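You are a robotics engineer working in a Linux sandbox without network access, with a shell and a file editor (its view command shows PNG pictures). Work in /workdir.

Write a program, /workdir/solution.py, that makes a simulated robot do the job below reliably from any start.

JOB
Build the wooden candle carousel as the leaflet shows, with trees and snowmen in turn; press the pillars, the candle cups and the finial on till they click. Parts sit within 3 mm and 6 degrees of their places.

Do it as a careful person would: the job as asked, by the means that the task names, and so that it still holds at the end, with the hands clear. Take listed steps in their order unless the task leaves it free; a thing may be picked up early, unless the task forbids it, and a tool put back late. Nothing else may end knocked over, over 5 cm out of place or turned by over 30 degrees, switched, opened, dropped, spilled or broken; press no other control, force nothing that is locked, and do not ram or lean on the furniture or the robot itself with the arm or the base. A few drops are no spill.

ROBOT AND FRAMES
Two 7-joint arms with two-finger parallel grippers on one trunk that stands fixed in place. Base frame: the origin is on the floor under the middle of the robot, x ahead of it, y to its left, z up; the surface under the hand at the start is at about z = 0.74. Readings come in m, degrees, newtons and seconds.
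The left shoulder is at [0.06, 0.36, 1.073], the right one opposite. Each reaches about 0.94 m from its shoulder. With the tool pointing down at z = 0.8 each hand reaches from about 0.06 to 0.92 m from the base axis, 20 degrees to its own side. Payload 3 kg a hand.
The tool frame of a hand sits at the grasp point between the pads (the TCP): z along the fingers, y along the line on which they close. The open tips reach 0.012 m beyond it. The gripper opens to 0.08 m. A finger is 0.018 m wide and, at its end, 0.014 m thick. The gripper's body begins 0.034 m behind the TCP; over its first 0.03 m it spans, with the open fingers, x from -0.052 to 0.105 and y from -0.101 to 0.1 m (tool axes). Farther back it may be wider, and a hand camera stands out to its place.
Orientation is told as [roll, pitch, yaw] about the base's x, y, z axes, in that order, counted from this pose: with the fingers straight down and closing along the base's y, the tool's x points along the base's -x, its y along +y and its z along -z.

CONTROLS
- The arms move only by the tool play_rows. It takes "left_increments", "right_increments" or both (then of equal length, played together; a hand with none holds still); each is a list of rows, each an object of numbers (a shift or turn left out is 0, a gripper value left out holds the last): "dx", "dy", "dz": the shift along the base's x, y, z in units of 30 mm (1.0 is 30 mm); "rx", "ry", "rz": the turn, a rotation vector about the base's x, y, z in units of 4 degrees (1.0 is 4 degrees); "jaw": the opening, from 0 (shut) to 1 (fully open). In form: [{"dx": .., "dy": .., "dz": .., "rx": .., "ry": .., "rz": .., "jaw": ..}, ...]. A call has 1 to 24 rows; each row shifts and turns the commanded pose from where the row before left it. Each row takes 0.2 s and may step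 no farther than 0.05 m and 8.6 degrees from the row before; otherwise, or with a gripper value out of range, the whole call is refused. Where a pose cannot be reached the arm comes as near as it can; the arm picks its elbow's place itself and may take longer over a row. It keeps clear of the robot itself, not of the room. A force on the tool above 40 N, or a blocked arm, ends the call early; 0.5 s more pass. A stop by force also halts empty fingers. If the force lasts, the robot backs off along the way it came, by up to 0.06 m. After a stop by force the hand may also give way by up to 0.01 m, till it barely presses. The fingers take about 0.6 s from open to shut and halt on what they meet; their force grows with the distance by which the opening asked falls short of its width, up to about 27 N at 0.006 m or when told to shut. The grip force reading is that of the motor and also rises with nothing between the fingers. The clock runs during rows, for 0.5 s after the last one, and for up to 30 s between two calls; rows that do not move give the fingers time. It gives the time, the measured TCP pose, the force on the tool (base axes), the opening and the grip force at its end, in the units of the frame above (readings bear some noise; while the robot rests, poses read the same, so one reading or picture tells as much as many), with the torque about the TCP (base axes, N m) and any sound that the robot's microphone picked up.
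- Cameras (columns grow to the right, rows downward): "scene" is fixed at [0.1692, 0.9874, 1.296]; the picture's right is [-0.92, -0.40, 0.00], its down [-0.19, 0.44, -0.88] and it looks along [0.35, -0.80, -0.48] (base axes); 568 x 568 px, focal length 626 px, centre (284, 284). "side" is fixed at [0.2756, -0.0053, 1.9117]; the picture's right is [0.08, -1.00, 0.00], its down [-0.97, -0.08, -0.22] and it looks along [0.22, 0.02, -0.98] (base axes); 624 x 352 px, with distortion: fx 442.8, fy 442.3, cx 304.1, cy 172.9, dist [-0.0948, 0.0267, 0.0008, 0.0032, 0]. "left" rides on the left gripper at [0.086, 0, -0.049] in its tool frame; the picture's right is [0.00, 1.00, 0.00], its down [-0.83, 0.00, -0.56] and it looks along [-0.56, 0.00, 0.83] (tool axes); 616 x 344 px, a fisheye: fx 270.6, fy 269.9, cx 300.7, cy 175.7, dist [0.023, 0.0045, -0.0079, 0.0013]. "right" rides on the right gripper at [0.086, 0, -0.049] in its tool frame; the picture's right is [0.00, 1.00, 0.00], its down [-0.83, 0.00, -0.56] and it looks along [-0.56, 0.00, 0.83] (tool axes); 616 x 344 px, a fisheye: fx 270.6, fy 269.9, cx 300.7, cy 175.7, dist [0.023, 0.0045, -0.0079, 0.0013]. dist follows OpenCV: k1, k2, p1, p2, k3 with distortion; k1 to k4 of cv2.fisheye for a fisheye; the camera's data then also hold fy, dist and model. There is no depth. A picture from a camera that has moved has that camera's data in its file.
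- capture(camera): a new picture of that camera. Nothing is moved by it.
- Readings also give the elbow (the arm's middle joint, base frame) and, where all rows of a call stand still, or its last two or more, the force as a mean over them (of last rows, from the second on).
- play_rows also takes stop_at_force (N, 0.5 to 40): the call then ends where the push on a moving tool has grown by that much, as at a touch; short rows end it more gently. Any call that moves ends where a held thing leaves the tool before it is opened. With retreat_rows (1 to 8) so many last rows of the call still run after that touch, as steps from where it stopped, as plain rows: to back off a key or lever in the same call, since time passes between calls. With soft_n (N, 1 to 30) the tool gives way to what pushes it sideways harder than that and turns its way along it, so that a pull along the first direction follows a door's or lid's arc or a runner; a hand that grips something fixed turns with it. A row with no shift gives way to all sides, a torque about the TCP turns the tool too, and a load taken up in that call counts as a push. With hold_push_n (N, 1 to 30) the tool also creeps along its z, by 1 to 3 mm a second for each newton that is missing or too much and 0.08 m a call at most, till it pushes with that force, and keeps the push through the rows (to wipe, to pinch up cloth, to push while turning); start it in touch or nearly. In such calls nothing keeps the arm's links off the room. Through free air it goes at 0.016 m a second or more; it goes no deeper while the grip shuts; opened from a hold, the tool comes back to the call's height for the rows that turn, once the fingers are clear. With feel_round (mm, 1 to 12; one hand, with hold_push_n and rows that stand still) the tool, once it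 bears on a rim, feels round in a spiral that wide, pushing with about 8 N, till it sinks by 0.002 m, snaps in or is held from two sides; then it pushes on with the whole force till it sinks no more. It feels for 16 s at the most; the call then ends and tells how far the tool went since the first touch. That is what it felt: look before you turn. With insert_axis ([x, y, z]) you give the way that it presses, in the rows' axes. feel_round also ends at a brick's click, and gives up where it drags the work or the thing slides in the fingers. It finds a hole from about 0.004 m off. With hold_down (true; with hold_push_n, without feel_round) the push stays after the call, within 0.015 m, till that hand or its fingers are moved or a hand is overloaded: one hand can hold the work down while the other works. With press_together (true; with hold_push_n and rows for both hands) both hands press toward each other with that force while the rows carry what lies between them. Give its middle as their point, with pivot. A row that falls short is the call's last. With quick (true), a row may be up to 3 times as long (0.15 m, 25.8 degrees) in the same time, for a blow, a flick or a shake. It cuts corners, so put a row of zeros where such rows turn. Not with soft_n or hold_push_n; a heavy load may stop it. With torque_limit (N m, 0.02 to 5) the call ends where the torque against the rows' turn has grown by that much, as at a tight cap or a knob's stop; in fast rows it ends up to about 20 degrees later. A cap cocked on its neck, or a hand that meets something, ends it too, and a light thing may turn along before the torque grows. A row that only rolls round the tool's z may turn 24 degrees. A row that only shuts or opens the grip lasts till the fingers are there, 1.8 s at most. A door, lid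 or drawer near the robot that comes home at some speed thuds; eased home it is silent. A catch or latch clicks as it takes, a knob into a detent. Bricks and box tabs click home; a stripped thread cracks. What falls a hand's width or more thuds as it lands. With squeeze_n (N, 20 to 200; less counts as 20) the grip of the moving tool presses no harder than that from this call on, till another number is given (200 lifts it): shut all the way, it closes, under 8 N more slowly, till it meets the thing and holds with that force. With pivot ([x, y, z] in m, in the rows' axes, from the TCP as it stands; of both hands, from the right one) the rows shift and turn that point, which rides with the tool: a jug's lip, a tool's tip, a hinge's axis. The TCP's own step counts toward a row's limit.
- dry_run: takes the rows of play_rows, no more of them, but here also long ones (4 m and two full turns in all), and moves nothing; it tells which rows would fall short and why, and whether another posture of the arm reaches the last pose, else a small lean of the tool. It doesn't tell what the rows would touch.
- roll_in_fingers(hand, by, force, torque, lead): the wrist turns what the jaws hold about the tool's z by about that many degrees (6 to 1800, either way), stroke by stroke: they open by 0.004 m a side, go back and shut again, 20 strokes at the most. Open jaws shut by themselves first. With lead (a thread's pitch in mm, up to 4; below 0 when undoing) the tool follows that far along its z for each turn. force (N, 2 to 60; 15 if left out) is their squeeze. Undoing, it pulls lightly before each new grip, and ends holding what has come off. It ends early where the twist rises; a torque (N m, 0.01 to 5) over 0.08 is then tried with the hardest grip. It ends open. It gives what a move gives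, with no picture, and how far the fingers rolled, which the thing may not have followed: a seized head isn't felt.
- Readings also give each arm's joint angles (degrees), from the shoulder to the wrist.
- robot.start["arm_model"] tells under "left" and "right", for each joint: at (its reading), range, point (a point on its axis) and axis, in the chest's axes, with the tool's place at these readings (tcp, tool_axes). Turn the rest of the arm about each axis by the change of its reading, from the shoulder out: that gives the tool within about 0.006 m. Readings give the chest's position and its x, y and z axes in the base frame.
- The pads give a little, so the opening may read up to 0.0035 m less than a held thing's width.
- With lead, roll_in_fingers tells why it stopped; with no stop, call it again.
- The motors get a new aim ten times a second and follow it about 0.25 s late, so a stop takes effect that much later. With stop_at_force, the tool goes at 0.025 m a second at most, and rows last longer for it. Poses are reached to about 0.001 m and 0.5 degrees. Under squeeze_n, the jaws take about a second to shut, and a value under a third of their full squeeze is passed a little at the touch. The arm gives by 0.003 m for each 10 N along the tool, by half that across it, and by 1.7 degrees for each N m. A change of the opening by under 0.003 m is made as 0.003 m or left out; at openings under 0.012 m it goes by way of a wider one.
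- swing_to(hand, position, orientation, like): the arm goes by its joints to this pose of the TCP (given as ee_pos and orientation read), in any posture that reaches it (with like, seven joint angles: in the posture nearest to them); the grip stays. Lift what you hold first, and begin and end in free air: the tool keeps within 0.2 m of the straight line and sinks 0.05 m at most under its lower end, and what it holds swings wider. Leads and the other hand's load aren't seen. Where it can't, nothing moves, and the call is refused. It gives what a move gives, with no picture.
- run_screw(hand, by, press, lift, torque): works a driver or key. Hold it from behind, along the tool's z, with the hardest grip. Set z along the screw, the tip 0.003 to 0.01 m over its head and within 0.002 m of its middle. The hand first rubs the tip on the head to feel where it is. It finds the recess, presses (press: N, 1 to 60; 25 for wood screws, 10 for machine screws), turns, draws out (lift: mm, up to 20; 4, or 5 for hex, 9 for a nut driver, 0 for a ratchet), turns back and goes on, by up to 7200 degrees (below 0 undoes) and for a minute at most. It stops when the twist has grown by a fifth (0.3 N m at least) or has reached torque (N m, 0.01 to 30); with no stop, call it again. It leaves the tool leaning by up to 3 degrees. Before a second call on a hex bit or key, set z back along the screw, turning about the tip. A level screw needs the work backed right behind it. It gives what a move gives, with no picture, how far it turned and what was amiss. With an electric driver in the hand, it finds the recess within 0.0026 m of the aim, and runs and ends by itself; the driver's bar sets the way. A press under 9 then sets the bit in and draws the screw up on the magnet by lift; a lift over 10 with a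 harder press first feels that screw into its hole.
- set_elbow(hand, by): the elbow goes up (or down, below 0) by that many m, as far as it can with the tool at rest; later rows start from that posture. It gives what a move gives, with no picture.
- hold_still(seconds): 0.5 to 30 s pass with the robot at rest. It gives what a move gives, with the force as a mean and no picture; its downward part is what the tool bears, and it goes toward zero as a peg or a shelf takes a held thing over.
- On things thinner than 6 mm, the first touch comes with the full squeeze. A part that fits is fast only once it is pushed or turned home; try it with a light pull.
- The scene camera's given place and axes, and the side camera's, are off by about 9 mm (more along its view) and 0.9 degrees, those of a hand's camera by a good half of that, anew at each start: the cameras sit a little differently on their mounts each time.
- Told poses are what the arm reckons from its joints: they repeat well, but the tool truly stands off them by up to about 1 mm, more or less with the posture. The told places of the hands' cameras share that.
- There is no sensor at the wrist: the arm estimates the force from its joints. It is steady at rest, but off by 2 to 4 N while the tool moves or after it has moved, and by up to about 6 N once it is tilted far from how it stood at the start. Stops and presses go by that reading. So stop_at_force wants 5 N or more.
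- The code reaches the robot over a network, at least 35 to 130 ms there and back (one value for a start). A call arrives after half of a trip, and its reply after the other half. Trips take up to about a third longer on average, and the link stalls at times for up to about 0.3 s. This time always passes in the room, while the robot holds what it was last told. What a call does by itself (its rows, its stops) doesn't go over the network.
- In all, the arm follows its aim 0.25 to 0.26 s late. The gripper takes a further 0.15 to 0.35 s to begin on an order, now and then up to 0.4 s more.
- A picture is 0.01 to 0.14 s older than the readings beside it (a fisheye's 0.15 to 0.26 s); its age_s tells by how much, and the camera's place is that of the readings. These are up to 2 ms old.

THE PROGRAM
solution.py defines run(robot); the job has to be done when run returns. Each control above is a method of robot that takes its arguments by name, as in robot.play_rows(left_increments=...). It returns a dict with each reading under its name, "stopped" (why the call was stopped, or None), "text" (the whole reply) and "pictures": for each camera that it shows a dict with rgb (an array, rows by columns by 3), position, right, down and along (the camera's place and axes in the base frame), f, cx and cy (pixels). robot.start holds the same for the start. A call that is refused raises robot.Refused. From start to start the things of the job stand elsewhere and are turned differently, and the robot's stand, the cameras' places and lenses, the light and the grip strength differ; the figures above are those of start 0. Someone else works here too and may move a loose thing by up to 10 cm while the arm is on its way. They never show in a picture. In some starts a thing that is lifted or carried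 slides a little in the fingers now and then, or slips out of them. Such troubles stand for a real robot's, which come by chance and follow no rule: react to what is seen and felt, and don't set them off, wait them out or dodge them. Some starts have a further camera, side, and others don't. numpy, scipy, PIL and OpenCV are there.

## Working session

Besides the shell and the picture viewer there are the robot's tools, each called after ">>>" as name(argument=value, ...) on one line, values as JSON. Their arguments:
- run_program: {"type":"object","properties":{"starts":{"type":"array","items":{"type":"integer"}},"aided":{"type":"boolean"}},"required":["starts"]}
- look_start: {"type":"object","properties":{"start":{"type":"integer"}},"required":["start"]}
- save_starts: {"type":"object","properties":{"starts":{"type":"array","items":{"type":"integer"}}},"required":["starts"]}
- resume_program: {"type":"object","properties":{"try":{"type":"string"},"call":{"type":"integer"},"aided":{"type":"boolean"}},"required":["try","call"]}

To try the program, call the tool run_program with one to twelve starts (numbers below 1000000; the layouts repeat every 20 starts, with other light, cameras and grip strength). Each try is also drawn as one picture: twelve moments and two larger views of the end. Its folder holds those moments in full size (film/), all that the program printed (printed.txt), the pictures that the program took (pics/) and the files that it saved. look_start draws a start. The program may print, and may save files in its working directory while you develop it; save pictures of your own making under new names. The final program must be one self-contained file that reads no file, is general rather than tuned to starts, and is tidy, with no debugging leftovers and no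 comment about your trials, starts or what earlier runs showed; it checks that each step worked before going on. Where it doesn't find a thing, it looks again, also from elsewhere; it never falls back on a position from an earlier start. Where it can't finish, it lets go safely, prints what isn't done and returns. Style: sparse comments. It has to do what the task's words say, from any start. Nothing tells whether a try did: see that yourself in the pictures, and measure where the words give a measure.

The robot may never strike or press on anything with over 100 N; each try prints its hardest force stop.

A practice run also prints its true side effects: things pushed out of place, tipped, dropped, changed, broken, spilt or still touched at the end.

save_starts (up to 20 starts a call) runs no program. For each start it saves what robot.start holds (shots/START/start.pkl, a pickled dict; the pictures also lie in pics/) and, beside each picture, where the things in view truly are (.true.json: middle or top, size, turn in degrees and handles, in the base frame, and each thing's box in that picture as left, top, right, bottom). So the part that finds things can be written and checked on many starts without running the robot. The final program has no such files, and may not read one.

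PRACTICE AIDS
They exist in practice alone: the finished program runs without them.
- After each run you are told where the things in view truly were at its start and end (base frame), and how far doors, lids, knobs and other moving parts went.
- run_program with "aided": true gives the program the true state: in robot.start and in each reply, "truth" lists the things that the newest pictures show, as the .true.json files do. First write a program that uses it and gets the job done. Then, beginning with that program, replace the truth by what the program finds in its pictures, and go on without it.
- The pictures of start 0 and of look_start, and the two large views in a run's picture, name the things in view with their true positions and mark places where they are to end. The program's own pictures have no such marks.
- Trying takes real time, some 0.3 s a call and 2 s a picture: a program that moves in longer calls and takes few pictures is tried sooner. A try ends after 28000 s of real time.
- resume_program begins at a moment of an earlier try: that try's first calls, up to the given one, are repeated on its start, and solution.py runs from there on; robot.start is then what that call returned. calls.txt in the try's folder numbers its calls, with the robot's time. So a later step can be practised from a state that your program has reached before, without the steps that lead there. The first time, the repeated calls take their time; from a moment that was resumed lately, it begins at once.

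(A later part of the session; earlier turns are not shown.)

```bash
cd /workdir && cat src/d_arm.py src/e_plan.py
```

```text
# ---------------------------------------------------------------- the arms
# A pose is (x, y, z, roll, pitch, yaw) of the TCP; a pitch below 0 leans the hand to its camera's side.

CAMERA, CAMERA_LOOKS = np.array([0.086, 0, -0.049]), np.array([-0.563, 0, 0.826])
MARGINS = (2, 4, 7, 11, 16)
TRAVEL_HEIGHT = 1.1


class Trouble(Exception):
    """A step did not go as it should."""


def tool_axes(poses):
    return Rotation.from_euler('xyz', np.asarray(poses)[..., 3:], degrees=True).as_matrix() * (-1, 1, -1)


def raised(pose, by):
    return np.asarray(pose) + (0, 0, by, 0, 0, 0)


def at_height(pose, z):
    return raised(pose, z - pose[2])


def camera_pose(eye, yaw, pitch):
    pose = np.array([*eye, 0, pitch, yaw], float)
    pose[:3] -= tool_axes(pose) @ CAMERA
    return pose


def shell(low, high, step=6):
    """Points on the faces of the block between two four-sided ends."""
    low, high = np.array(low, float), np.array(high, float)
    counts = [int(np.linalg.norm(d) / step) + 2 for d in (low[1] - low[0], low[3] - low[0], high[0] - low[0])]
    u, v, w = np.array(list(itertools.product(*(np.linspace(0, 1, n) for n in counts)))).T
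    keep = (u % 1 == 0) | (v % 1 == 0) | (w % 1 == 0)
    blend = np.c_[(1 - u) * (1 - v), u * (1 - v), u * v, (1 - u) * v]
    return (blend @ low * (1 - w[:, None]) + blend @ high * w[:, None])[keep] * MM


FINGER_POINTS = np.vstack([shell(slab((-9, 9), (0, 14), 12), slab((-9, 9), (0, 17), -6)),
                           shell(slab((-9, 9), (4, 17), -6), slab((-10.5, 10.5), (14, 30), -34))])
BODY_POINTS = np.vstack([
    shell(slab((-20, 20), (-101, 101), -34), slab((-21, 21), (-101, 101), -100), 7),
    shell(slab((-20, 20), (-30, 30), -50), slab((-32, 32), (-25, 25), -100), 8),
    shell(slab((-52, -28), (-16, 16), -46), slab((-52, -28), (-16, 16), -80)),
    shell([(92, -12, -52), (108, -12, -70), (108, 12, -70), (92, 12, -52)],
          [(71, -12, -64), (89, -12, -84), (89, 12, -84), (71, 12, -64)]),
    shell(slab((20, 86), (-10, 10), -62), slab((20, 86), (-10, 10), -90), 8),
    np.vstack([ring(r, z, 44) for r, z in ((38, -100), (45, -103), (48, -112), (50, -122), (50, -134), (50, -148))]) * MM,
    globe((0, 62, -130), 28, 120)])
WRIST_POINTS = globe((0, 0, 0), 53, 70)


def finger_points(width):
    points = FINGER_POINTS + (0, width / 2, 0)
    return np.vstack([points, points * (1, -1, 1)])


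class Relief:
    """Height maps of the things on the table, grown by each of the margins."""

    LOW, SIZE = np.array([0.0, -0.9]), (1300, 1900)

    def __init__(self, things, table):
        self.table = table
        posts = np.vstack([np.zeros((0, 4))] + [t.posts() for t in things])
        self.posts = posts[np.argsort(posts[:, 3])]
        self.maps = {}

    def heights(self, points, margin):
        if margin not in self.maps:
            image = np.zeros(self.SIZE, np.uint16)
            for x, y, r, top in (self.posts - (*self.LOW, 0, 0)) / MM:
                cv2.circle(image, (round(y * 4), round(x * 4)), round((r + margin) * 4), 10 * (top + margin), -1, shift=2)
            self.maps[margin] = image.ravel()
        i, j = (np.clip((points[..., k] - self.LOW[k]) / MM + 0.5, 0, self.SIZE[k] - 1).astype(np.int32) for k in (0, 1))
        return self.maps[margin][i * self.SIZE[1] + j] * np.float32(0.1 * MM)

    def lift(self, points, margin):
        """How far each set of points must rise to keep the margin."""
        return (np.maximum(self.heights(points, margin), self.table + margin * MM) - points[..., 2]).max(-1)

    def room(self, poses, width):
        """The widest margin that the hand keeps at each pose, or 0."""
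        axes = tool_axes(poses).transpose(0, 2, 1).astype(np.float32)
        body, fingers = (np.float32(poses[:, None, :3]) + np.float32(p) @ axes for p in (BODY_POINTS, finger_points(width)))
        room = np.zeros(len(poses))
        alive = np.flatnonzero(fingers[..., 2].min(1) > self.table + 0.5 * MM)
        for margin in MARGINS:
            alive = alive[(self.heights(fingers[alive], margin) <= fingers[alive, :, 2] + 0.8 * margin * MM).all(1)]
            alive = alive[self.lift(body[alive], margin) <= 0]
            room[alive] = margin
        return room


class Arm:
    def __init__(self, robot, side):
        self.robot, self.side, self.mount = robot, side, Mount()
        self.sign = 1 if side == 'left' else -1
        self.shoulder = np.array(robot.start['chest position']) + (0.06, 0.36 * self.sign, 0)
        self.park = np.array([0.42, 0.66 * self.sign, TRAVEL_HEIGHT, 0, 0, 0])
        self.reading, self.held, self.clicked = robot.start, None, False
        self.pose = np.zeros(6)
        self.pose = self.unwind(self.measured[None])[0]

    @property
    def measured(self):
        pose = np.r_[self.reading[self.side + '_ee_pos'], self.reading[self.side + '_orientation']]
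        pose[5] = self.pose[5] + wrap(pose[5] - self.pose[5])
        return pose

    @property
    def width(self):
        return self.reading[self.side + '_width']

    @property
    def push(self):
        return self.reading[self.side + '_ft_force'][2]

    def azimuth(self, poses):
        d = poses[:, :3] - 0.207 * tool_axes(poses)[..., 2] - self.shoulder
        return np.degrees(np.arctan2(d[:, 1], d[:, 0]))

    def unwind(self, poses):
        """The same poses, with the yaw counted the way that the last joint can turn."""
        middle = self.azimuth(poses) - 45 * self.sign
        return np.c_[poses[:, :5], middle + wrap(poses[:, 5] - middle)]

    def posture(self, poses):
        """With the elbow up: how far inside its limits the arm is (about mm), and points on wrist and forearm."""
        axes = tool_axes(poses)
        z = axes[..., 2]
        knuckle = poses[:, :3] - 0.207 * z
        back = -unit((knuckle - self.shoulder) * (1, 1, 0))
        for _ in range(5):
            wrist = knuckle + 0.088 * back
            span = np.linalg.norm(wrist - self.shoulder, axis=1)
            out = (wrist - self.shoulder) / span[:, None]
            dip = np.arccos(np.clip((span ** 2 + 0.393 ** 2 - 0.327 ** 2) / (2 * 0.393 * span), -1, 1)) + 0.211
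            forearm = out * np.cos(dip)[:, None] - unit(UP - out * out[:, 2:]) * np.sin(dip)[:, None]
            straight = (forearm * z).sum(1)
            back = unit(back - unit(forearm - z * straight[:, None]) * 3)
            back = unit(back - z * (back * z).sum(1, keepdims=True))
        hinge = np.cross(z, back)
        twist = np.degrees(np.arccos(np.clip((hinge * unit(np.cross(UP, out))).sum(1), -1, 1)))
        roll = poses[:, 5] - self.azimuth(poses)
        roll += wrap(np.degrees(np.arctan2((back * axes[..., 1]).sum(1), (back * axes[..., 0]).sum(1))) - roll)
        ease = np.min([(0.712 - span) / MM, (span - 0.27) / MM, (np.minimum(wrist, knuckle)[:, 0] - 0.2) / MM,
                       2 * (152 - np.abs(roll + 45 * self.sign)), 2 * (100 - twist), 300 * (1.08 - straight)], 0)
        centres = np.stack([knuckle + 0.04 * z, knuckle, knuckle - 0.04 * z]
                           + [wrist + hinge * side - forearm * d for side in (-0.04, 0.04) for d in (0, 0.09, 0.18)], 1)
        return ease, (centres[:, :, None] + WRIST_POINTS).reshape(len(poses), -1, 3)

    def ease(self, poses, relief):
        ease, wrist = self.posture(poses)
        return np.where(relief.lift(wrist, 11) > 0, -1.0, ease)

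    def route(self, start, end, relief, width, held=None):
        """Poses from start to end that clear everything, and low with a load; None if out of reach."""
        best = None
        across = np.r_[np.cross(unit((end - start)[:3] * (1, 1, 0)), UP), 0, 0, 0]
        local = np.vstack([BODY_POINTS[::2], finger_points(width)[::2]] + ([held.envelope()] if held else []))
        far = apart(start, end) > 0.03
        for bow in (0, -0.1, 0.1, -0.2, 0.2) if far else (0,):
            count = int((np.linalg.norm((end - start) * (1, 1, 0, 0, 0.002, 0.002)) + 2 * abs(bow)) / 0.012) + 3
            t = np.linspace(0, 1, count)[:, None]
            poses = start + (end - start) * t + across * bow * 4 * t * (1 - t)
            poses[:, 2] = max(min(start[2], end[2]), relief.table + 0.24 * (far and not held))
            points = poses[:, None, :3] + local @ tool_axes(poses).transpose(0, 2, 1)
            lift = np.maximum(relief.lift(points, 16) + 0.008, relief.lift(self.posture(poses)[1], 16) + 0.01)
            z = poses[:, 2] + np.maximum(lift, 0)
            z = np.max([z, np.r_[z[1:], z[-1]], np.r_[z[0], z[:-1]]], 0)
            z[0], z[-1] = max(z[0], start[2]), max(z[-1], end[2])
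            poses[:, 2] = np.minimum(np.maximum.accumulate(z), np.maximum.accumulate(z[::-1])[::-1])
            ease = self.posture(poses)[0]
            cost = poses[:, 2].mean() + 0.3 * abs(bow)
            if ease.min() > min(ease[0], 0) - 3 and (best is None or cost < best[0]):
                best = cost, np.vstack([poses, end])
            if best is not None and held is None:
                break
        return None if best is None else best[1]

    def spaced(self, poses, pace):
        """Poses a row apart along the way, at about pace (m) a row and closer at both ends."""
        poses = np.vstack([self.pose, poses])
        steps = np.diff(poses, axis=0)
        length = np.r_[0, np.cumsum(np.maximum(np.linalg.norm(steps[:, :3], axis=1) / pace,
                                               np.linalg.norm(steps[:, 3:], axis=1) / min(8, 300 * pace)) + 1e-6)]
        count = int(np.ceil(length[-1]))
        shares = np.ones(count) if count < 3 else np.r_[0.35, 0.7, np.ones(count - 2), 0.7, 0.35]
        marks = np.cumsum(shares) / shares.sum() * length[-1]
        return np.stack([np.interp(marks, length, column) for column in poses.T], 1)

    def rows(self, poses):
        poses = np.vstack([self.pose, poses])
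        axes = tool_axes(poses)
        turns = Rotation.from_matrix(axes[1:] @ axes[:-1].transpose(0, 2, 1)).as_rotvec(degrees=True)
        values = np.c_[np.diff(poses[:, :3], axis=0) / 0.03, turns / 4]
        return [dict(zip(('dx', 'dy', 'dz', 'rx', 'ry', 'rz'), map(float, v))) for v in values]

    def can_follow(self, *legs):
        poses = np.vstack([leg[np.unique(np.linspace(0, len(leg) - 1, 24 // len(legs)).astype(int))] for leg in legs])
        try:
            reply = self.robot.dry_run(**{self.side + '_increments': self.rows(poses)})
        except self.robot.Refused:
            return False
        note('dry', self.side, reply['text'][:400] if 'fall short' in reply['text'] else 'ok')
        return 'fall short' not in reply['text']

    def play(self, rows, **options):
        self.reading = self.robot.play_rows(**{self.side + '_increments': rows}, **options)
        self.clicked |= any(word in str(self.reading.get('heard')) for word in ('snap', 'click'))
        note('play', self, len(rows), options)
        short = any('out of reach' in key for key in self.reading)
        return self.reading['stopped'] or ('out of reach' if short else None)

    def follow(self, poses, pace=0.04, jaw=None, settle=0, **options):
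        """Moves along the poses; returns why it stopped early, or None."""
        marks = self.spaced(poses, pace)
        rows = self.rows(marks)
        if jaw is not None:
            rows[0]['jaw'] = min(jaw / 0.08, 1.0)
        rows += [{'dx': 0.0}] * settle
        for first in range(0, len(rows), 24):
            stopped = self.play(rows[first:first + 24], **options)
            self.pose = marks[min(first + 24, len(marks)) - 1]
            if stopped:
                self.pose = self.measured
                return stopped
        return None

    def move(self, poses, pace=0.04, **options):
        stopped = self.follow(poses, pace, **options)
        if stopped:
            raise Trouble(f'the {self.side} arm stopped: {stopped}')
        if self.held and self.width < 0.002:
            raise Trouble(f'the {self.held.kind} slipped out')

    def jaws(self, width):
        self.play([{'jaw': min(width / 0.08, 1.0)}])

    def look(self, table):
        pose = self.measured
        picture = self.robot.capture(camera=self.side)['pictures'][self.side]
        note('picture', self, picture, pose)
        return View(picture, self.mount, pose[:3], tool_axes(pose), self.width, table)

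    def holding(self, pose=None):
        """The held thing where it is in the room."""
        pose = self.measured if pose is None else pose
        axes = tool_axes(pose)
        return Thing(self.held.kind, pose[:3] + axes @ self.held.pos, axes @ self.held.rot)

    @property
    def swivel(self):
        return abs(self.reading[self.side + '_joint angles'][2])

    def raise_elbow(self):
        if self.swivel > 12:
            try:
                self.reading = self.robot.set_elbow(hand=self.side, by=0.15)
                note('play', self, 0, 'elbow')
            except self.robot.Refused:
                return
            self.pose = self.measured

    def untwist(self):
        """Takes the plain posture with the elbow up, at the parking place."""
        try:
            self.reading = self.robot.swing_to(hand=self.side, position=[float(v) for v in raised(self.park, 0.05)[:3]],
                                               orientation=[0.0, 0.0, 0.0], like=[-40, -18, 0, 131, 0, 67, -40])
            note('play', self, 0, 'swing')
        except self.robot.Refused:
            return
        self.pose = self.unwind(self.measured[None])[0]


def squared_up(held):
    """The held thing as the closing pads leave it: centred, and square to them unless held by its ends."""
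    if abs(held.axis[1]) < 0.9:
        held.move(0, Rotation.align_vectors([held.axis * (1, 0, 1)], [held.axis])[0].as_matrix())
        held.pos[1] = 0
    return held


def in_tool(thing, pose):
    axes = tool_axes(pose)
    return Thing(thing.kind, (thing.pos - pose[:3]) @ axes, axes.T @ thing.rot)


# ---------------------------------------------------------------- planning

# heights: where to grip it along its axis, best first; floor: how low the fingertips may reach on it; opening: to pass over it;
# pitch: the handiest; depth: how far it goes on to its seat; rests: how it can lie, as (tip, height of its foot).
Part = namedtuple('Part', 'heights floor opening pitch depth clicks rests')
PARTS = {
    'turntable': Part((168, 110, 70), 0, 24, 0, 18, False, [(104, 47.6)]),
    'tree': Part((33, 24, 43), 0, 38, -33, 10, False, [(95, 13.6)]),
    'snowman': Part((36, 30, 16), 0, 37, -33, 10, False, [(94, 12.9)]),
    'pillar': Part((108, 80, 50), 0, 34, -8, 10, True, [(90, 10)]),
    'cup': Part((0,), 15.6, 36, -8, 9.5, True, [(71, 10.4), (113, 20.5), (180, 27.7)]),
    'candle': Part((48, 36), 0, 28, -8, 12.7, False, [(90, 6.9)]),
    'frame': Part((0,), 1.2, 28, -16, 79, False, []),
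    'fan': Part((0,), 21.8, 38, 0, 43.5, False, []),
    'finial': Part((22.8,), 0, 36, 55, 9.3, True, [(85, 8.8)]),
}
PITCHES = (-36, -33, -30, -24, -16, -8, 0, 8, 16, 24, 32, 40)
STEEP_PITCHES = (-36, -28, -16, 0, 16, 28, 40, 52, 64)
YAWS = np.arange(0, 360, 12)
FRAME_GRIP = 48 * MM
HOVER = 0.04

Move = namedtuple('Move', 'cost arm part pick opening goal place')


def grid_of_poses(pitches, yaws):
    return np.array([(0, 0, 0, 0, pitch, yaw) for pitch in pitches for yaw in yaws], float)


def pick_poses(part, table):
    """Hand poses that grip the part."""
    spec = PARTS[part.kind]
    yaws = YAWS if abs(part.axis[2]) > 0.97 else bearing(part.axis) + np.array([0, 180])
    poses = grid_of_poses(PITCHES, part.yaw + np.arange(0, 360, 90) if part.kind == 'frame' else yaws)
    x, z = tool_axes(poses)[..., 0], tool_axes(poses)[..., 2]
    reach = 12 * np.abs(z @ part.axis) + 9 * np.abs(x @ part.axis)
    level = max(part.envelope()[:, 2].min(), table)
    found = []
    for height in spec.heights[:1] if part.standing else spec.heights:
        height = np.maximum(height, spec.floor + reach)
        if part.kind == 'cup':
            height = np.where(z @ part.axis > 0, 11.4 - reach, height)
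        tcp = part.pos + np.outer(height * MM, part.axis)
        if part.kind == 'frame':
            tcp += unit(x * (1, 1, 0)) * FRAME_GRIP
        low = level + (1.2 + 12 * np.abs(z[:, 2]) + 9 * np.abs(x[:, 2])) * MM
        found.append(np.c_[tcp + z * (np.maximum(low - tcp[:, 2], 0) / z[:, 2])[:, None], poses[:, 3:]])
    return np.vstack(found)


def place_poses(held, goal, yaws=YAWS):
    """Hand poses that bring the held thing to the goal."""
    upright = np.degrees(np.arctan2(held.axis[0], -held.axis[2]))
    if abs(goal.axis[2]) < 0.97:
        poses = np.array([(0, 0, 0, 0, upright + goal.tip, bearing(goal.axis)),
                          (0, 0, 0, 0, upright - goal.tip, bearing(-goal.axis))])
    else:
        poses = grid_of_poses([upright + 180 * (not goal.standing)], yaws)
    poses[:, 4] = wrap(poses[:, 4])
    if held.kind == 'frame':
        own = (tool_axes(poses) @ held.rot)[:, :, 0]
        poses[:, 5] += wrap(goal.yaw - np.degrees(np.arctan2(own[:, 1], own[:, 0])), 90)
    poses[:, :3] = goal.pos - tool_axes(poses) @ held.pos
    return poses


def resting(kind, spot, level, rest=(0, 0), yaw=0):
    thing = Thing(kind, spot, spin(yaw) @ turn([0, np.radians(rest[0]), 0]))
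    thing.pos += spot - thing.middle
    thing.pos[2] = level + rest[1] * MM
    return thing


class Planner:
    """Finds the hand poses for a move that keep well clear of everything and well within reach."""

    def __init__(self, arms, things, table):
        self.arms, self.table = arms, table
        self.picked, self.reliefs = {}, {}
        self.suppose(things)

    def suppose(self, things):
        self.things, self.relief, self.placed = things, Relief(things, self.table), {}

    def without(self, part):
        if part not in self.reliefs:
            self.reliefs[part] = Relief([t for t in self.things if t is not part], self.table)
        return self.reliefs[part]

    def rate(self, poses, opening, relief):
        """For each arm: what the poses that it can take cost, and those poses."""
        poses = poses[(poses[:, 4] > -60) & (poses[:, 4] < 95)]
        room = relief.room(poses, opening) if len(poses) else np.zeros(0)
        poses, cost = poses[room > 0], np.interp(room[room > 0], MARGINS, (9, 3, 1, 0.3, 0))
        options = {}
        for arm in self.arms if len(poses) else ():
            own = arm.unwind(poses)
            ease = np.minimum(arm.ease(own, relief), arm.posture(raised(own, 0.1))[0] + 15)
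            if (ease > 0).any():
                options[arm] = (cost + np.maximum(60 - ease, 0) ** 2 / 700)[ease > 0], own[ease > 0]
        return options

    def picks(self, part, instead=None):
        """Ways to take the part, by arm and by how it then sits in the hand."""
        if part not in self.picked:
            spec, groups = PARTS[part.kind], {}
            poses = pick_poses(part, self.table)
            body = poses[:, None, :3] + BODY_POINTS[::2] @ tool_axes(poses).transpose(0, 2, 1)
            poses = poses[Relief([part], self.table).lift(body, 2) <= 0]
            for arm, options in self.rate(poses, spec.opening * MM, self.without(instead or part)).items():
                for cost, pose in zip(*options):
                    held = in_tool(part, pose)
                    key = tuple(np.round(np.r_[held.pos / MM, held.axis * 50]))
                    cost += abs(np.degrees(np.arctan2(held.axis[0], -held.axis[2])) - spec.pitch) / (4 if part.kind == 'frame' else 20)
                    cost += min(max(abs(part.local(pose[:3])[2] / MM - spec.heights[0]) - 6, 0) / 3, 2) * bool(spec.heights[0])
                    groups.setdefault((arm, key), (held, []))[1].append(np.r_[cost, pose])
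            self.picked[part] = {key: (held, np.array(rows)) for key, (held, rows) in groups.items()}
        return self.picked[part]

    def pinch(self, move):
        """What the lack of room and reach costs at the move's pick."""
        return self.rate(move.pick[None], move.opening, self.without(move.part))[move.arm][0][0]

    def any_grips(self, part):
        """Ways to get hold of a fallen part, even askew or by its ends, best first."""
        own, others = Relief([part], self.table), self.without(part)
        leans = grid_of_poses(STEEP_PITCHES, bearing(part.axis) + np.arange(0, 360, 15))
        poses = np.vstack([leans + np.r_[spot, 0, 0, 0] for spot in part.world(stem(0.1, 0.9, 9) * part.shape.height)])
        grips = []
        for opening in np.arange(PARTS[part.kind].opening - 6, 81, 6) * MM:
            axes = tool_axes(poses).transpose(0, 2, 1)
            swept = np.vstack([finger_points(w) for w in np.linspace(0.014, opening, 3)[1:]])
            fingers = poses[:, None, :3] + swept @ axes
            lift = np.maximum(others.lift(fingers, 2) - 1.2 * MM, 0)
            fingers[..., 2] += lift[:, None]
            outer = fingers[:, len(swept) // 2:]
            fits = (own.heights(outer, 2) < outer[..., 2]).all(1)
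            deep = outer[..., 2].min(1) < poses[:, 2] - 3 * MM
            trial, poses = (poses + np.outer(lift, np.eye(6)[2]))[fits & deep], poses[deep & ~fits]
            trial = trial[own.lift(trial[:, None, :3] + BODY_POINTS[::2] @ tool_axes(trial).transpose(0, 2, 1), 2) <= 0]
            for arm, options in self.rate(trial, opening, others).items():
                for cost, pose in zip(*options):
                    askew = np.degrees(np.arcsin(min(abs(tool_axes(pose)[:, 1] @ part.axis), 1)))
                    cost += np.interp(askew, (0, 45, 65, 90), (0, 7, 10, 5)) + abs(pose[4]) / 40
                    cost += 80 * np.linalg.norm(pose[:3] - part.middle)
                    grips.append(Move(cost, arm, part, pose, opening, None, None))
            if not len(poses):
                break
        return sorted(grips, key=lambda g: g.cost)

    def moves(self, part, goal, instead=None):
        found, opening = [], PARTS[part.kind].opening * MM
        for (arm, key), (held, picks) in self.picks(part, instead).items():
            if (key, goal) not in self.placed:
                poses = place_poses(held, goal, YAWS if part.kind != 'frame' else np.arange(0, 360, 90))
                self.placed[key, goal] = self.rate(poses, opening, self.relief)
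            if arm in self.placed[key, goal]:
                costs, places = self.placed[key, goal][arm]
                total = picks[:, :1] + costs + np.abs(picks[:, 6:] - places[:, 5]) / 200
                i, j = np.unravel_index(total.argmin(), total.shape)
                found.append(Move(total[i, j], arm, part, picks[i, 1:], opening, goal, places[j]))
        return found

    def direct(self, parts, seats):
        """Moves of parts to seats, best first; a pairing that leaves the rest no way comes later."""
        moves = [[self.moves(p, s) if p.kind == s.kind else [] for s in seats] for p in parts]
        costs = np.array([[min([m.cost for m in cell] + [40]) for cell in row] for row in moves])
        pairs = set(zip(*linear_sum_assignment(costs)))
        ranked = [(m.cost + 4 * ((i, j) not in pairs), m) for i, row in enumerate(moves)
                  for j, cell in enumerate(row) for m in cell]
        return [m for _, m in sorted(ranked, key=lambda r: r[0])]

    def free_spots(self, kind, area, near, count=4):
        spots = np.array([p for p in grid(0.02).reshape(-1, 3) if cv2.pointPolygonTest(area, tuple(p[:2]), False) > 0])
        posts = self.relief.posts
        gap = (np.linalg.norm(spots[:, None, :2] - posts[:, :2], axis=2) - posts[:, 2]).min(1) - SHAPES[kind].radius
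        behind = np.maximum(spots[:, 0] - min(self.things[0].pos[0] + 0.04, 0.64), 0)
        merit = np.minimum(gap, 0.1) - 0.12 * np.linalg.norm(spots[:, :2] - near[:2], axis=1) - 0.4 * behind
        found = []
        for i in np.argsort(-merit):
            if gap[i] > 0.025 and len(found) < count and all(apart(spots[i], f) > 0.09 for f in found):
                found.append(spots[i])
        return found

    def relays(self, part, seats, area, onward):
        """Moves to the table after which the part is easier to bring to a seat, best first."""
        found = []
        rests = [r for r in PARTS[part.kind].rests if r[0] < min(part.tip + 15, 170)]
        for spot in self.free_spots(part.kind, area, seats[0].pos):
            goals = [resting(part.kind, spot, self.table, yaw=yaw) for yaw in ((0, 30, 60) if part.kind == 'frame' else (0,))]
            goals += [resting(part.kind, spot, self.table, rest, yaw) for rest in rests for yaw in range(0, 360, 45)]
            for goal in goals:
                moves = self.moves(part, goal)
                if moves:
                    costs = [m.cost for s in seats if s.kind == part.kind for m in onward.moves(goal, s, part)]
                    costs += [30 + goal.tip / 5] * (goal.tip < part.tip - 15)
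                    found += [m._replace(cost=m.cost + min(costs)) for m in moves if costs]
        return sorted(found, key=lambda m: m.cost)
```

```bash
cd /workdir && sed -n 1,360p src/f_job.py
```

```text
# ---------------------------------------------------------------- the job

FIGURES = ('tree', 'snowman')
STEPS = [('turntable',), FIGURES, ('pillar',), ('cup',), ('candle',), ('frame',), ('fan',), ('finial',)]
SEARCH_ORDER = ('base', 'leaflet', 'rack', 'turntable', 'fan', 'frame', 'pillar', 'cup', 'candle', 'tree', 'snowman', 'finial')
TURNING = ('turntable', *FIGURES)
WHOLE_TABLE = ((0.2, -0.62), (1.0, 0.8))
# Camera x, y, yaw and pitch for the views over the table.
OUTLOOKS = {
    'left': [(0.35, 0.55, 0, 15), (0.62, 0.58, -80, 5), (0.58, 0.38, 0, 25), (0.58, 0.15, 70, 15), (0.36, 0.2, 0, 10)],
    'right': [(0.35, -0.38, 0, 10), (0.62, -0.42, 80, 5), (0.58, -0.2, 0, 25), (0.6, -0.02, -70, 15), (0.36, -0.08, 0, 10)],
}
# Sideways tries (mm, ahead and across the hand) for a part that doesn't go on.
FEELS = [(0, 0), (1.2, 0), (-1.2, 0), (0, 1.2), (0, -1.2), (2.4, 0), (-2.4, 0), (1.5, 1.4), (-1.5, -1.4), (1.5, -1.4),
         (-1.5, 1.4), (3.6, 0), (-3.6, 0)]
PRESSES = (18, 27, 34)


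def seats_on(things, kind):
    """Where parts of that kind belong on what is built so far, taken or not."""
    built = [t for t in things if t.seated]
    parent = {'candle': 'cup', 'tree': 'turntable', 'snowman': 'turntable', 'fan': 'turntable', 'finial': 'fan'}
    points = {'turntable': [(0, 0, BASE_TOP + 3)], 'pillar': ring(PILLAR_RING, BASE_TOP, 4, 45),
              'cup': ring(CUP_RING, BASE_TOP, 4), 'candle': [(0, 0, 15)], 'frame': [(0, 0, BASE_TOP + SHOULDER)],
              'fan': [(0, 0, 147)], 'finial': [(0, 0, 34.2)]}.get(kind, ring(FIGURE_RING, DISC_TOP, 4))
    seats = [Thing(kind, p, t.rot @ spin(45)) for t in built if t.kind == parent.get(kind, 'base')
             for p in t.world(np.array(points) * MM)]
    if kind in FIGURES:
        figures = [t for t in built if t.kind in FIGURES]
        seats = [s for s in seats if all((0.02 < apart(s.pos, f.pos) < 0.055) == (f.kind != kind) for f in figures)]
    return seats


def foreseen(things, kinds):
    """The things as they will stand when that step comes."""
    earlier = sum(STEPS[:STEPS.index(kinds)], ())
    things = [t for t in things if t.kind not in earlier]
    for kind in earlier:
        for seat in seats_on(things, kind):
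            seat.seated = True
            things.append(seat)
    return things


def turned(things, degrees):
    """The things with the turntable and its load turned."""
    axis = next(t for t in things if t.kind == 'turntable').pos
    copies = [t.copy() if t.seated and t.kind in TURNING else t for t in things]
    for copy, thing in zip(copies, things):
        if copy is not thing:
            copy.move(0, spin(degrees), axis)
            copy.seated, copy.fast = True, thing.fast
    return copies


class Job:
    def __init__(self, robot):
        self.arms = [Arm(robot, 'left'), Arm(robot, 'right')]
        self.table = 0.741
        self.things, self.refuted = [], []
        self.overviews = {}
        self.area = self.home = None

    # What is where

    def one(self, kind):
        return next(t for t in self.things if t.kind == kind)

    @property
    def built(self):
        return [t for t in self.things if t.seated]

    @property
    def rotors(self):
        """What can go round by itself: the fan, and the turntable with its figures."""
        return [group for kinds in (('fan',), TURNING) if (group := [t for t in self.built if t.kind in kinds])]

    def loose(self, kinds):
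        return [t for t in self.things if t.kind in kinds and not t.seated]

    def free_seats(self, kinds, things=None):
        things = things or self.things
        return [s for kind in kinds for s in seats_on(things, kind)
                if not any(t.seated and t.kind == kind and apart(t.pos, s.pos) < 0.01 for t in things)]

    def undone(self, kinds):
        done = [t for t in self.things if t.kind in kinds and t.seated and (t.fast or not PARTS[t.kind].clicks)]
        return sum(SHAPES[kind].count for kind in kinds) - len(done)

    # Getting about

    def make_way(self, arm):
        for other in self.arms:
            if other is not arm and apart(other.pose, other.park) > 0.02:
                self.park(other)
        arm.raise_elbow()
        if arm.swivel > 50 and not arm.held:
            self.park(arm)

    def travel(self, arm, pose, jaw=None, pace=0.04):
        self.make_way(arm)
        self.go(arm, pose, jaw, pace)

    def go(self, arm, pose, jaw=None, pace=0.04):
        route = arm.route(arm.pose, pose, Relief(self.things, self.table), max(arm.width, jaw or 0), arm.held)
        if route is None:
            raise Trouble(f'the {arm.side} arm finds no way')
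        arm.move(route, pace, jaw=jaw, settle=2)
        arm.raise_elbow()

    def park(self, arm):
        arm.raise_elbow()
        self.go(arm, arm.park)
        if arm.swivel > 30:
            arm.untwist()

    def look(self, arm):
        return arm.look(self.table)

    def close_views(self, arm, target, count, distance):
        """Views of the target from several sides."""
        relief, views = Relief(self.things, self.table), []
        middle = arm.azimuth(np.r_[target, 0, 0, 0][None])[0] - 45 * arm.sign
        for k, yaw in enumerate(middle + np.linspace(-115, 115, count)):
            poses = grid_of_poses((-10, 25, 10, 34) if k % 2 else (25, 10, -10, 34), [yaw])
            axes = tool_axes(poses)
            poses[:, :3] = target - axes @ (CAMERA + CAMERA_LOOKS * distance)
            points = poses[:, None, :3] + np.vstack([BODY_POINTS, finger_points(0.06)]) @ axes.transpose(0, 2, 1)
            poses[:, 2] += np.maximum(relief.lift(points, 16) + 0.025, 0)
            for pose in poses[arm.ease(poses, relief) > 25][:1]:
                self.travel(arm, pose, 0.06)
                views.append(self.look(arm))
        return views

    # Finding things

    def survey(self, attempt):
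        """Looks over the whole table, from other places at each attempt, and finds everything afresh."""
        shift = heading(140 * attempt) * 0.04 * bool(attempt)
        for arm in sorted(self.arms, key=lambda a: -apart(a.pose, a.park)):
            self.overviews[arm] = []
            for x, y, yaw, pitch in OUTLOOKS[arm.side]:
                self.travel(arm, camera_pose(shift * (x > 0.4, 1, 0) + (x, y, 1.15), yaw, pitch), 0.08)
                self.overviews[arm].append(self.look(arm))
            if not arm.mount.known:
                self.place_camera(arm, self.overviews[arm])
        self.locate()
        if self.area is None:
            self.calibrate()
            self.things = self.things[:1]
            self.locate()
            self.home = self.things[0].copy()
            self.area = cv2.convexHull(np.float32([t.middle[:2] for t in self.things if t.kind != 'leaflet']))
        self.make_sure()

    def place_camera(self, arm, views):
        places = grid(0.008).reshape(-1, 3) + UP * self.table
        base = Thing('base', places[likeness(views, SHAPES['base'], places, EYE).argmax()])
        refine(views, [base], (10, 10, 2, 0, 0, 0), (12, 8, 5, 3, 2), mount=arm.mount)
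        arm.mount.known = True
        for view in views:
            view.mask_fingers()
        best_yaw(views, base)
        share = refine(views, [base], (3, 3, 2, 0, 0, 2), (3, 2, 1.5), mount=arm.mount)
        note('place_camera', arm.side, share, base, arm.mount.error / MM)
        if share < 0.5:
            arm.mount = Mount()
            raise Trouble('the base is not in sight')

    def calibrate(self):
        """Fits each hand camera's true place to far and close views of the base."""
        base, levels = self.one('base'), []
        for arm in self.arms[::-1]:
            views = self.overviews[arm] + self.close_views(arm, base.pos + UP * 0.02, 5, 0.2)
            before = arm.mount.error.copy()
            share = refine(views, [base], (3, 3, 2, 0, 0, 2), (7, 5, 3, 2, 1.5, 1.5),
                           [t for t in self.things if t is not base], mount=arm.mount)
            note('calibrate', arm.side, len(views), share, base, arm.mount.error / MM)
            if share < 0.7:
                arm.mount.error = before
                raise Trouble('the base is not where it was')
            levels.append(base.pos[2])
        self.table = float(np.mean(levels))

    def guesses(self, views, kind, others, chosen):
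        """Lists of new poses to try for a kind, the likeliest first."""
        if kind in ('pillar', 'candle'):
            around = grid(2 * MM, (-0.012, -0.012), (0.013, 0.013)).reshape(-1, 3)
            yield [Thing(kind, slot + around[likeness(views, SHAPES[kind], slot + around, EYE).argmax()])
                   for t in others if t.kind == 'rack' for slot in t.world(RACK_SLOTS)]
        rests = PARTS[kind].rests if kind in PARTS else []
        relief = Relief(others, self.table)
        for rest in (rests, [(0, 0)]) if kind == 'finial' else ([(0, 0)], rests):
            yield [t for t in candidates(views, kind, relief, rest, WHOLE_TABLE) if not overlaps(t, others)]
        relief = Relief(others + [t for score, t in chosen if score > 0.5], self.table)
        for t in others if kind in PARTS else ():
            if t.shape.radius > 0.04 and t.kind != 'leaflet' and (t.kind == 'base' or not t.seated):
                yield tumbled(views, kind, relief, square(t.pos, t.shape.radius + SHAPES[kind].height / 2 + 0.02))

    def doubts(self, thing):
        return sum(t.kind == thing.kind and apart(t.middle, thing.middle) < 0.008 and t.axis @ thing.axis > 0.9
                   for t in self.refuted)

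    def find(self, views, kind, found, built):
        pool, chosen, count = [], [], SHAPES[kind].count
        others = found + [t for t in built if t.kind != kind and t not in found]
        for seat in [t for t in built if t.kind == kind] + (seats_on(found, kind) if kind in PARTS else []):
            fitted = seat.copy()
            score = confirm(views, fitted, others, 2)
            if seat.seated or score > 0.5 and apart(fitted.pos, seat.pos) < 2.5 * MM:
                pool.append((score + 0.3 * seat.seated + seat.fast + 0.1, seat))
                seat.seated = seat.sure = True
        for old in self.loose([kind]):
            thing = old.copy()
            score = confirm(views, thing, others, 4)
            thing.sure = old.sure and score > 0.4 and apart(thing.middle, old.middle) < 5 * MM
            pool.append((score + 0.15 * (thing.sure - self.doubts(thing)), thing))
        for guesses in itertools.chain([[]], self.guesses(views, kind, others, chosen)):
            for thing in guesses:
                score = confirm(views, thing, others, 5) - 0.15 * self.doubts(thing)
                thing.sure = thing.upright and score > 0.5
                pool.append((score - 0.1 * (kind == 'cup' and not thing.upright), thing))
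            chosen.clear()
            for score, thing in sorted(pool, key=lambda p: -p[0]):
                if len(chosen) < count and not any(clashes(thing, t) for _, t in chosen):
                    chosen.append((score, thing))
            if len(chosen) == count and chosen[-1][0] > (0.8 if kind == 'finial' else 0.55):
                break
        note('found', kind, [x for c in chosen for x in c])
        return [thing for score, thing in chosen if score > 0.25]

    def locate(self):
        views = sum(self.overviews.values(), [])
        if not self.things or refine(views, self.built, (2, 2, 0.5, 0, 0, 0.5), (5, 3, 2, 1.5)) < 0.6:
            for base in self.find(views, 'base', [], []):
                base.seated = True
                self.things = self.things or [base]
                for thing in self.built[::-1]:
                    thing.move(base.pos - self.things[0].pos)
        if not self.things:
            raise Trouble('the base is not in sight')
        riders = sum(self.rotors, [])
        fixed = [t for t in self.built if t not in riders]
        find_turn(views, fixed, likely_turns(views, fixed[0], fixed[1:]), [], riders)
        for rotor in self.rotors:
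            find_turn(views, rotor, likely_turns(views, rotor[0], rotor[1:]), [t for t in self.built if t not in rotor])
        found = self.things[:1]
        for kind in SEARCH_ORDER[1:]:
            found += self.find(views, kind, found, self.built)
        self.things = found

    def missing(self):
        return [kind for kind in SEARCH_ORDER if sum(t.kind == kind for t in self.things) < SHAPES[kind].count]

    def make_sure(self):
        """Looks closely at the parts that lie or show badly, and for those that are missing."""
        for thing in [t for t in self.loose(PARTS) if not t.sure]:
            if not self.examine(thing.kind, thing.middle, thing.shape.height / 2 + thing.shape.radius + 0.02, thing):
                self.refuted.append(thing)
        for place in [t for t in self.things if t.kind in ('base', 'rack')]:
            for kind in [kind for kind in self.missing() if kind in PARTS][:2]:
                self.examine(kind, place.pos + UP * 0.03, 0.16)
        if self.missing():
            raise Trouble('not found: ' + ', '.join(self.missing()))

    def examine(self, kind, target, size, guess=None):
        """Searches close views of a place for a part, however it lies."""
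        arm = min(self.arms, key=lambda a: apart(a.shoulder, target))
        views = self.close_views(arm, target, 5 if size > 0.1 else 4, max(0.2, 1.6 * size))
        if len(views) < 3:
            views += sum(self.overviews.values(), [])
        others, area = [t for t in self.things if t is not guess], square(target, size)
        relief, guesses = Relief(others, self.table), []
        if guess:
            guesses = [t for rests in ([(0, 0)], PARTS[kind].rests) for t in candidates(views, kind, relief, rests, area)[:6]]
            guesses = [t for t in guesses + [resting(kind, guess.middle, self.table)] if not overlaps(t, others)] + [guess.copy()]
        guesses += tumbled(views, kind, relief, area)[:8]
        rated = [(confirm(views, t, others, 5) + 0.08 * t.upright - 0.1 * self.doubts(t), t) for t in guesses]
        rated = [(score, t) for score, t in rated if not any(clashes(t, other) for other in others if other.kind == kind)]
        score, thing = max(rated, key=lambda r: r[0], default=(0, None))
        note('examined', len(views), guess, [x for r in sorted(rated, key=lambda r: -r[0])[:3] for x in r])
        self.things = others
        if score > 0.35:
            thing.sure = True
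            self.things.append(thing)
        return score > 0.35

    def track(self, view, held=(), turns=()):
        """Fits the carousel to a close view; turns are angles by which the turntable may have gone round."""
        others = [t for t in self.things if not t.seated] + list(held)
        share = refine([view], self.built, (2, 2, 0.5, 0, 0, 1), (6, 4, 2.5, 1.5, 1.5), others)
        for rotor in self.rotors[:1] if turns or share < 0.7 else ():
            find_turn([view], rotor, turns or (0, -9, 9, -18, 18), others + [t for t in self.built if t not in rotor])
        if share < 0.7:
            share = refine([view], self.built, (2, 2, 0.5, 0, 0, 2), (10, 6, 4, 2.5, 1.5, 1.5), others)
        note('track', share, self.things[0])
        if share < 0.45:
            raise Trouble('the carousel is not where it was')

    def see_held(self, arm, view):
        """Checks how the part sits in the fingers, and follows it if it has slid."""
        part, across = arm.holding(), view.tool[:, 1]
        axes = np.c_[np.cross(across, part.axis), across, part.axis]
        spins = 3 * bool(part.shape.period)
        if len(visible_edges(view, [part], self.things)) < 0.5 * len(visible_edges(view, [part], [])):
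            return
        end_on = part.kind == 'finial' and abs(part.axis @ unit(view.tcp - view.eye)) > 0.95

        def fit(spread, reaches, up=0, lean=0, twist=0):
            thing = part.copy()
            thing.move(part.axis * up * MM, turn(across * np.radians(lean)) @ turn(part.axis * np.radians(twist)), view.tcp)
            share = refine([view], [thing], spread, reaches, self.things, view.tcp, axes)
            return share - 0.3 * np.linalg.norm(thing.axis - part.axis), thing

        share, thing = fit((0.4, 0.3, 0.3, 0.4, 0.5, spins), (4, 2.5, 1.5, 1.5))
        note('held', part.kind, share, axes.T @ (thing.pos - part.pos) / MM)
        if share < 0.88:
            starts = itertools.product((0, -6), (0, -10, 10, -22, 22), (0, -15, 15) if part.kind == 'fan' else (0,))
            best, slid = max((fit((1.5, 0.4, 2, 1, 0.5 if end_on else 4, spins), (12, 8, 5, 3, 2, 1.5), *start)
                              for start in starts), key=lambda f: f[0])
            if best > share + 0.08:
                note('slid', best, axes.T @ (slid.world(part.local(view.tcp)) - view.tcp) / MM, axes.T @ Rotation.from_matrix(slid.rot @ part.rot.T).as_rotvec(degrees=True))
                share, thing = best, slid
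        if share < 0.3:
            raise Trouble(f'the {part.kind} is not in the fingers as it should be')
        arm.held = in_tool(thing, arm.measured)

    # Handling parts

    def take(self, move):
        arm, part = move.arm, move.part
        self.travel(arm, raised(move.pick, 0.06), move.opening)
        before = part.copy()
        score = confirm([self.look(arm)], part, [t for t in self.things if t is not part])
        note('at pick', score, before, part)
        if score < 0.3 or apart(before.middle, part.middle) > 7 * MM:
            self.refuted.append(before)
            part.sure = False
            raise Trouble(f'the {part.kind} is not where it was')
        pick, angle = move.pick.copy(), 0
        if part.kind == 'frame':
            angle = wrap(part.yaw - before.yaw)
        elif abs(part.axis[2]) < 0.9:
            angle = wrap(bearing(part.axis) - bearing(before.axis))
        pick[:3] = part.middle + spin(angle) @ (pick[:3] - before.middle)
        pick[2] = pick[2] if part.upright else move.pick[2]
        pick[5] += angle
        arm.move([at_height(pick, arm.pose[2]), raised(pick, 0.012)], 0.012)
        pick[:2] += (arm.pose - arm.measured)[:2]
        part.sure = False
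        arm.move(pick, 0.003, stop_at_force=8)
        arm.jaws(0)
        if arm.width < 0.002:
            raise Trouble(f'the {part.kind} was missed')
        arm.held = squared_up(in_tool(part, arm.measured))
        self.things.remove(part)
        arm.move(raised(arm.pose, 0.02), 0.007, settle=1)
        self.see_held(arm, self.look(arm))

    def let_go(self, arm):
```

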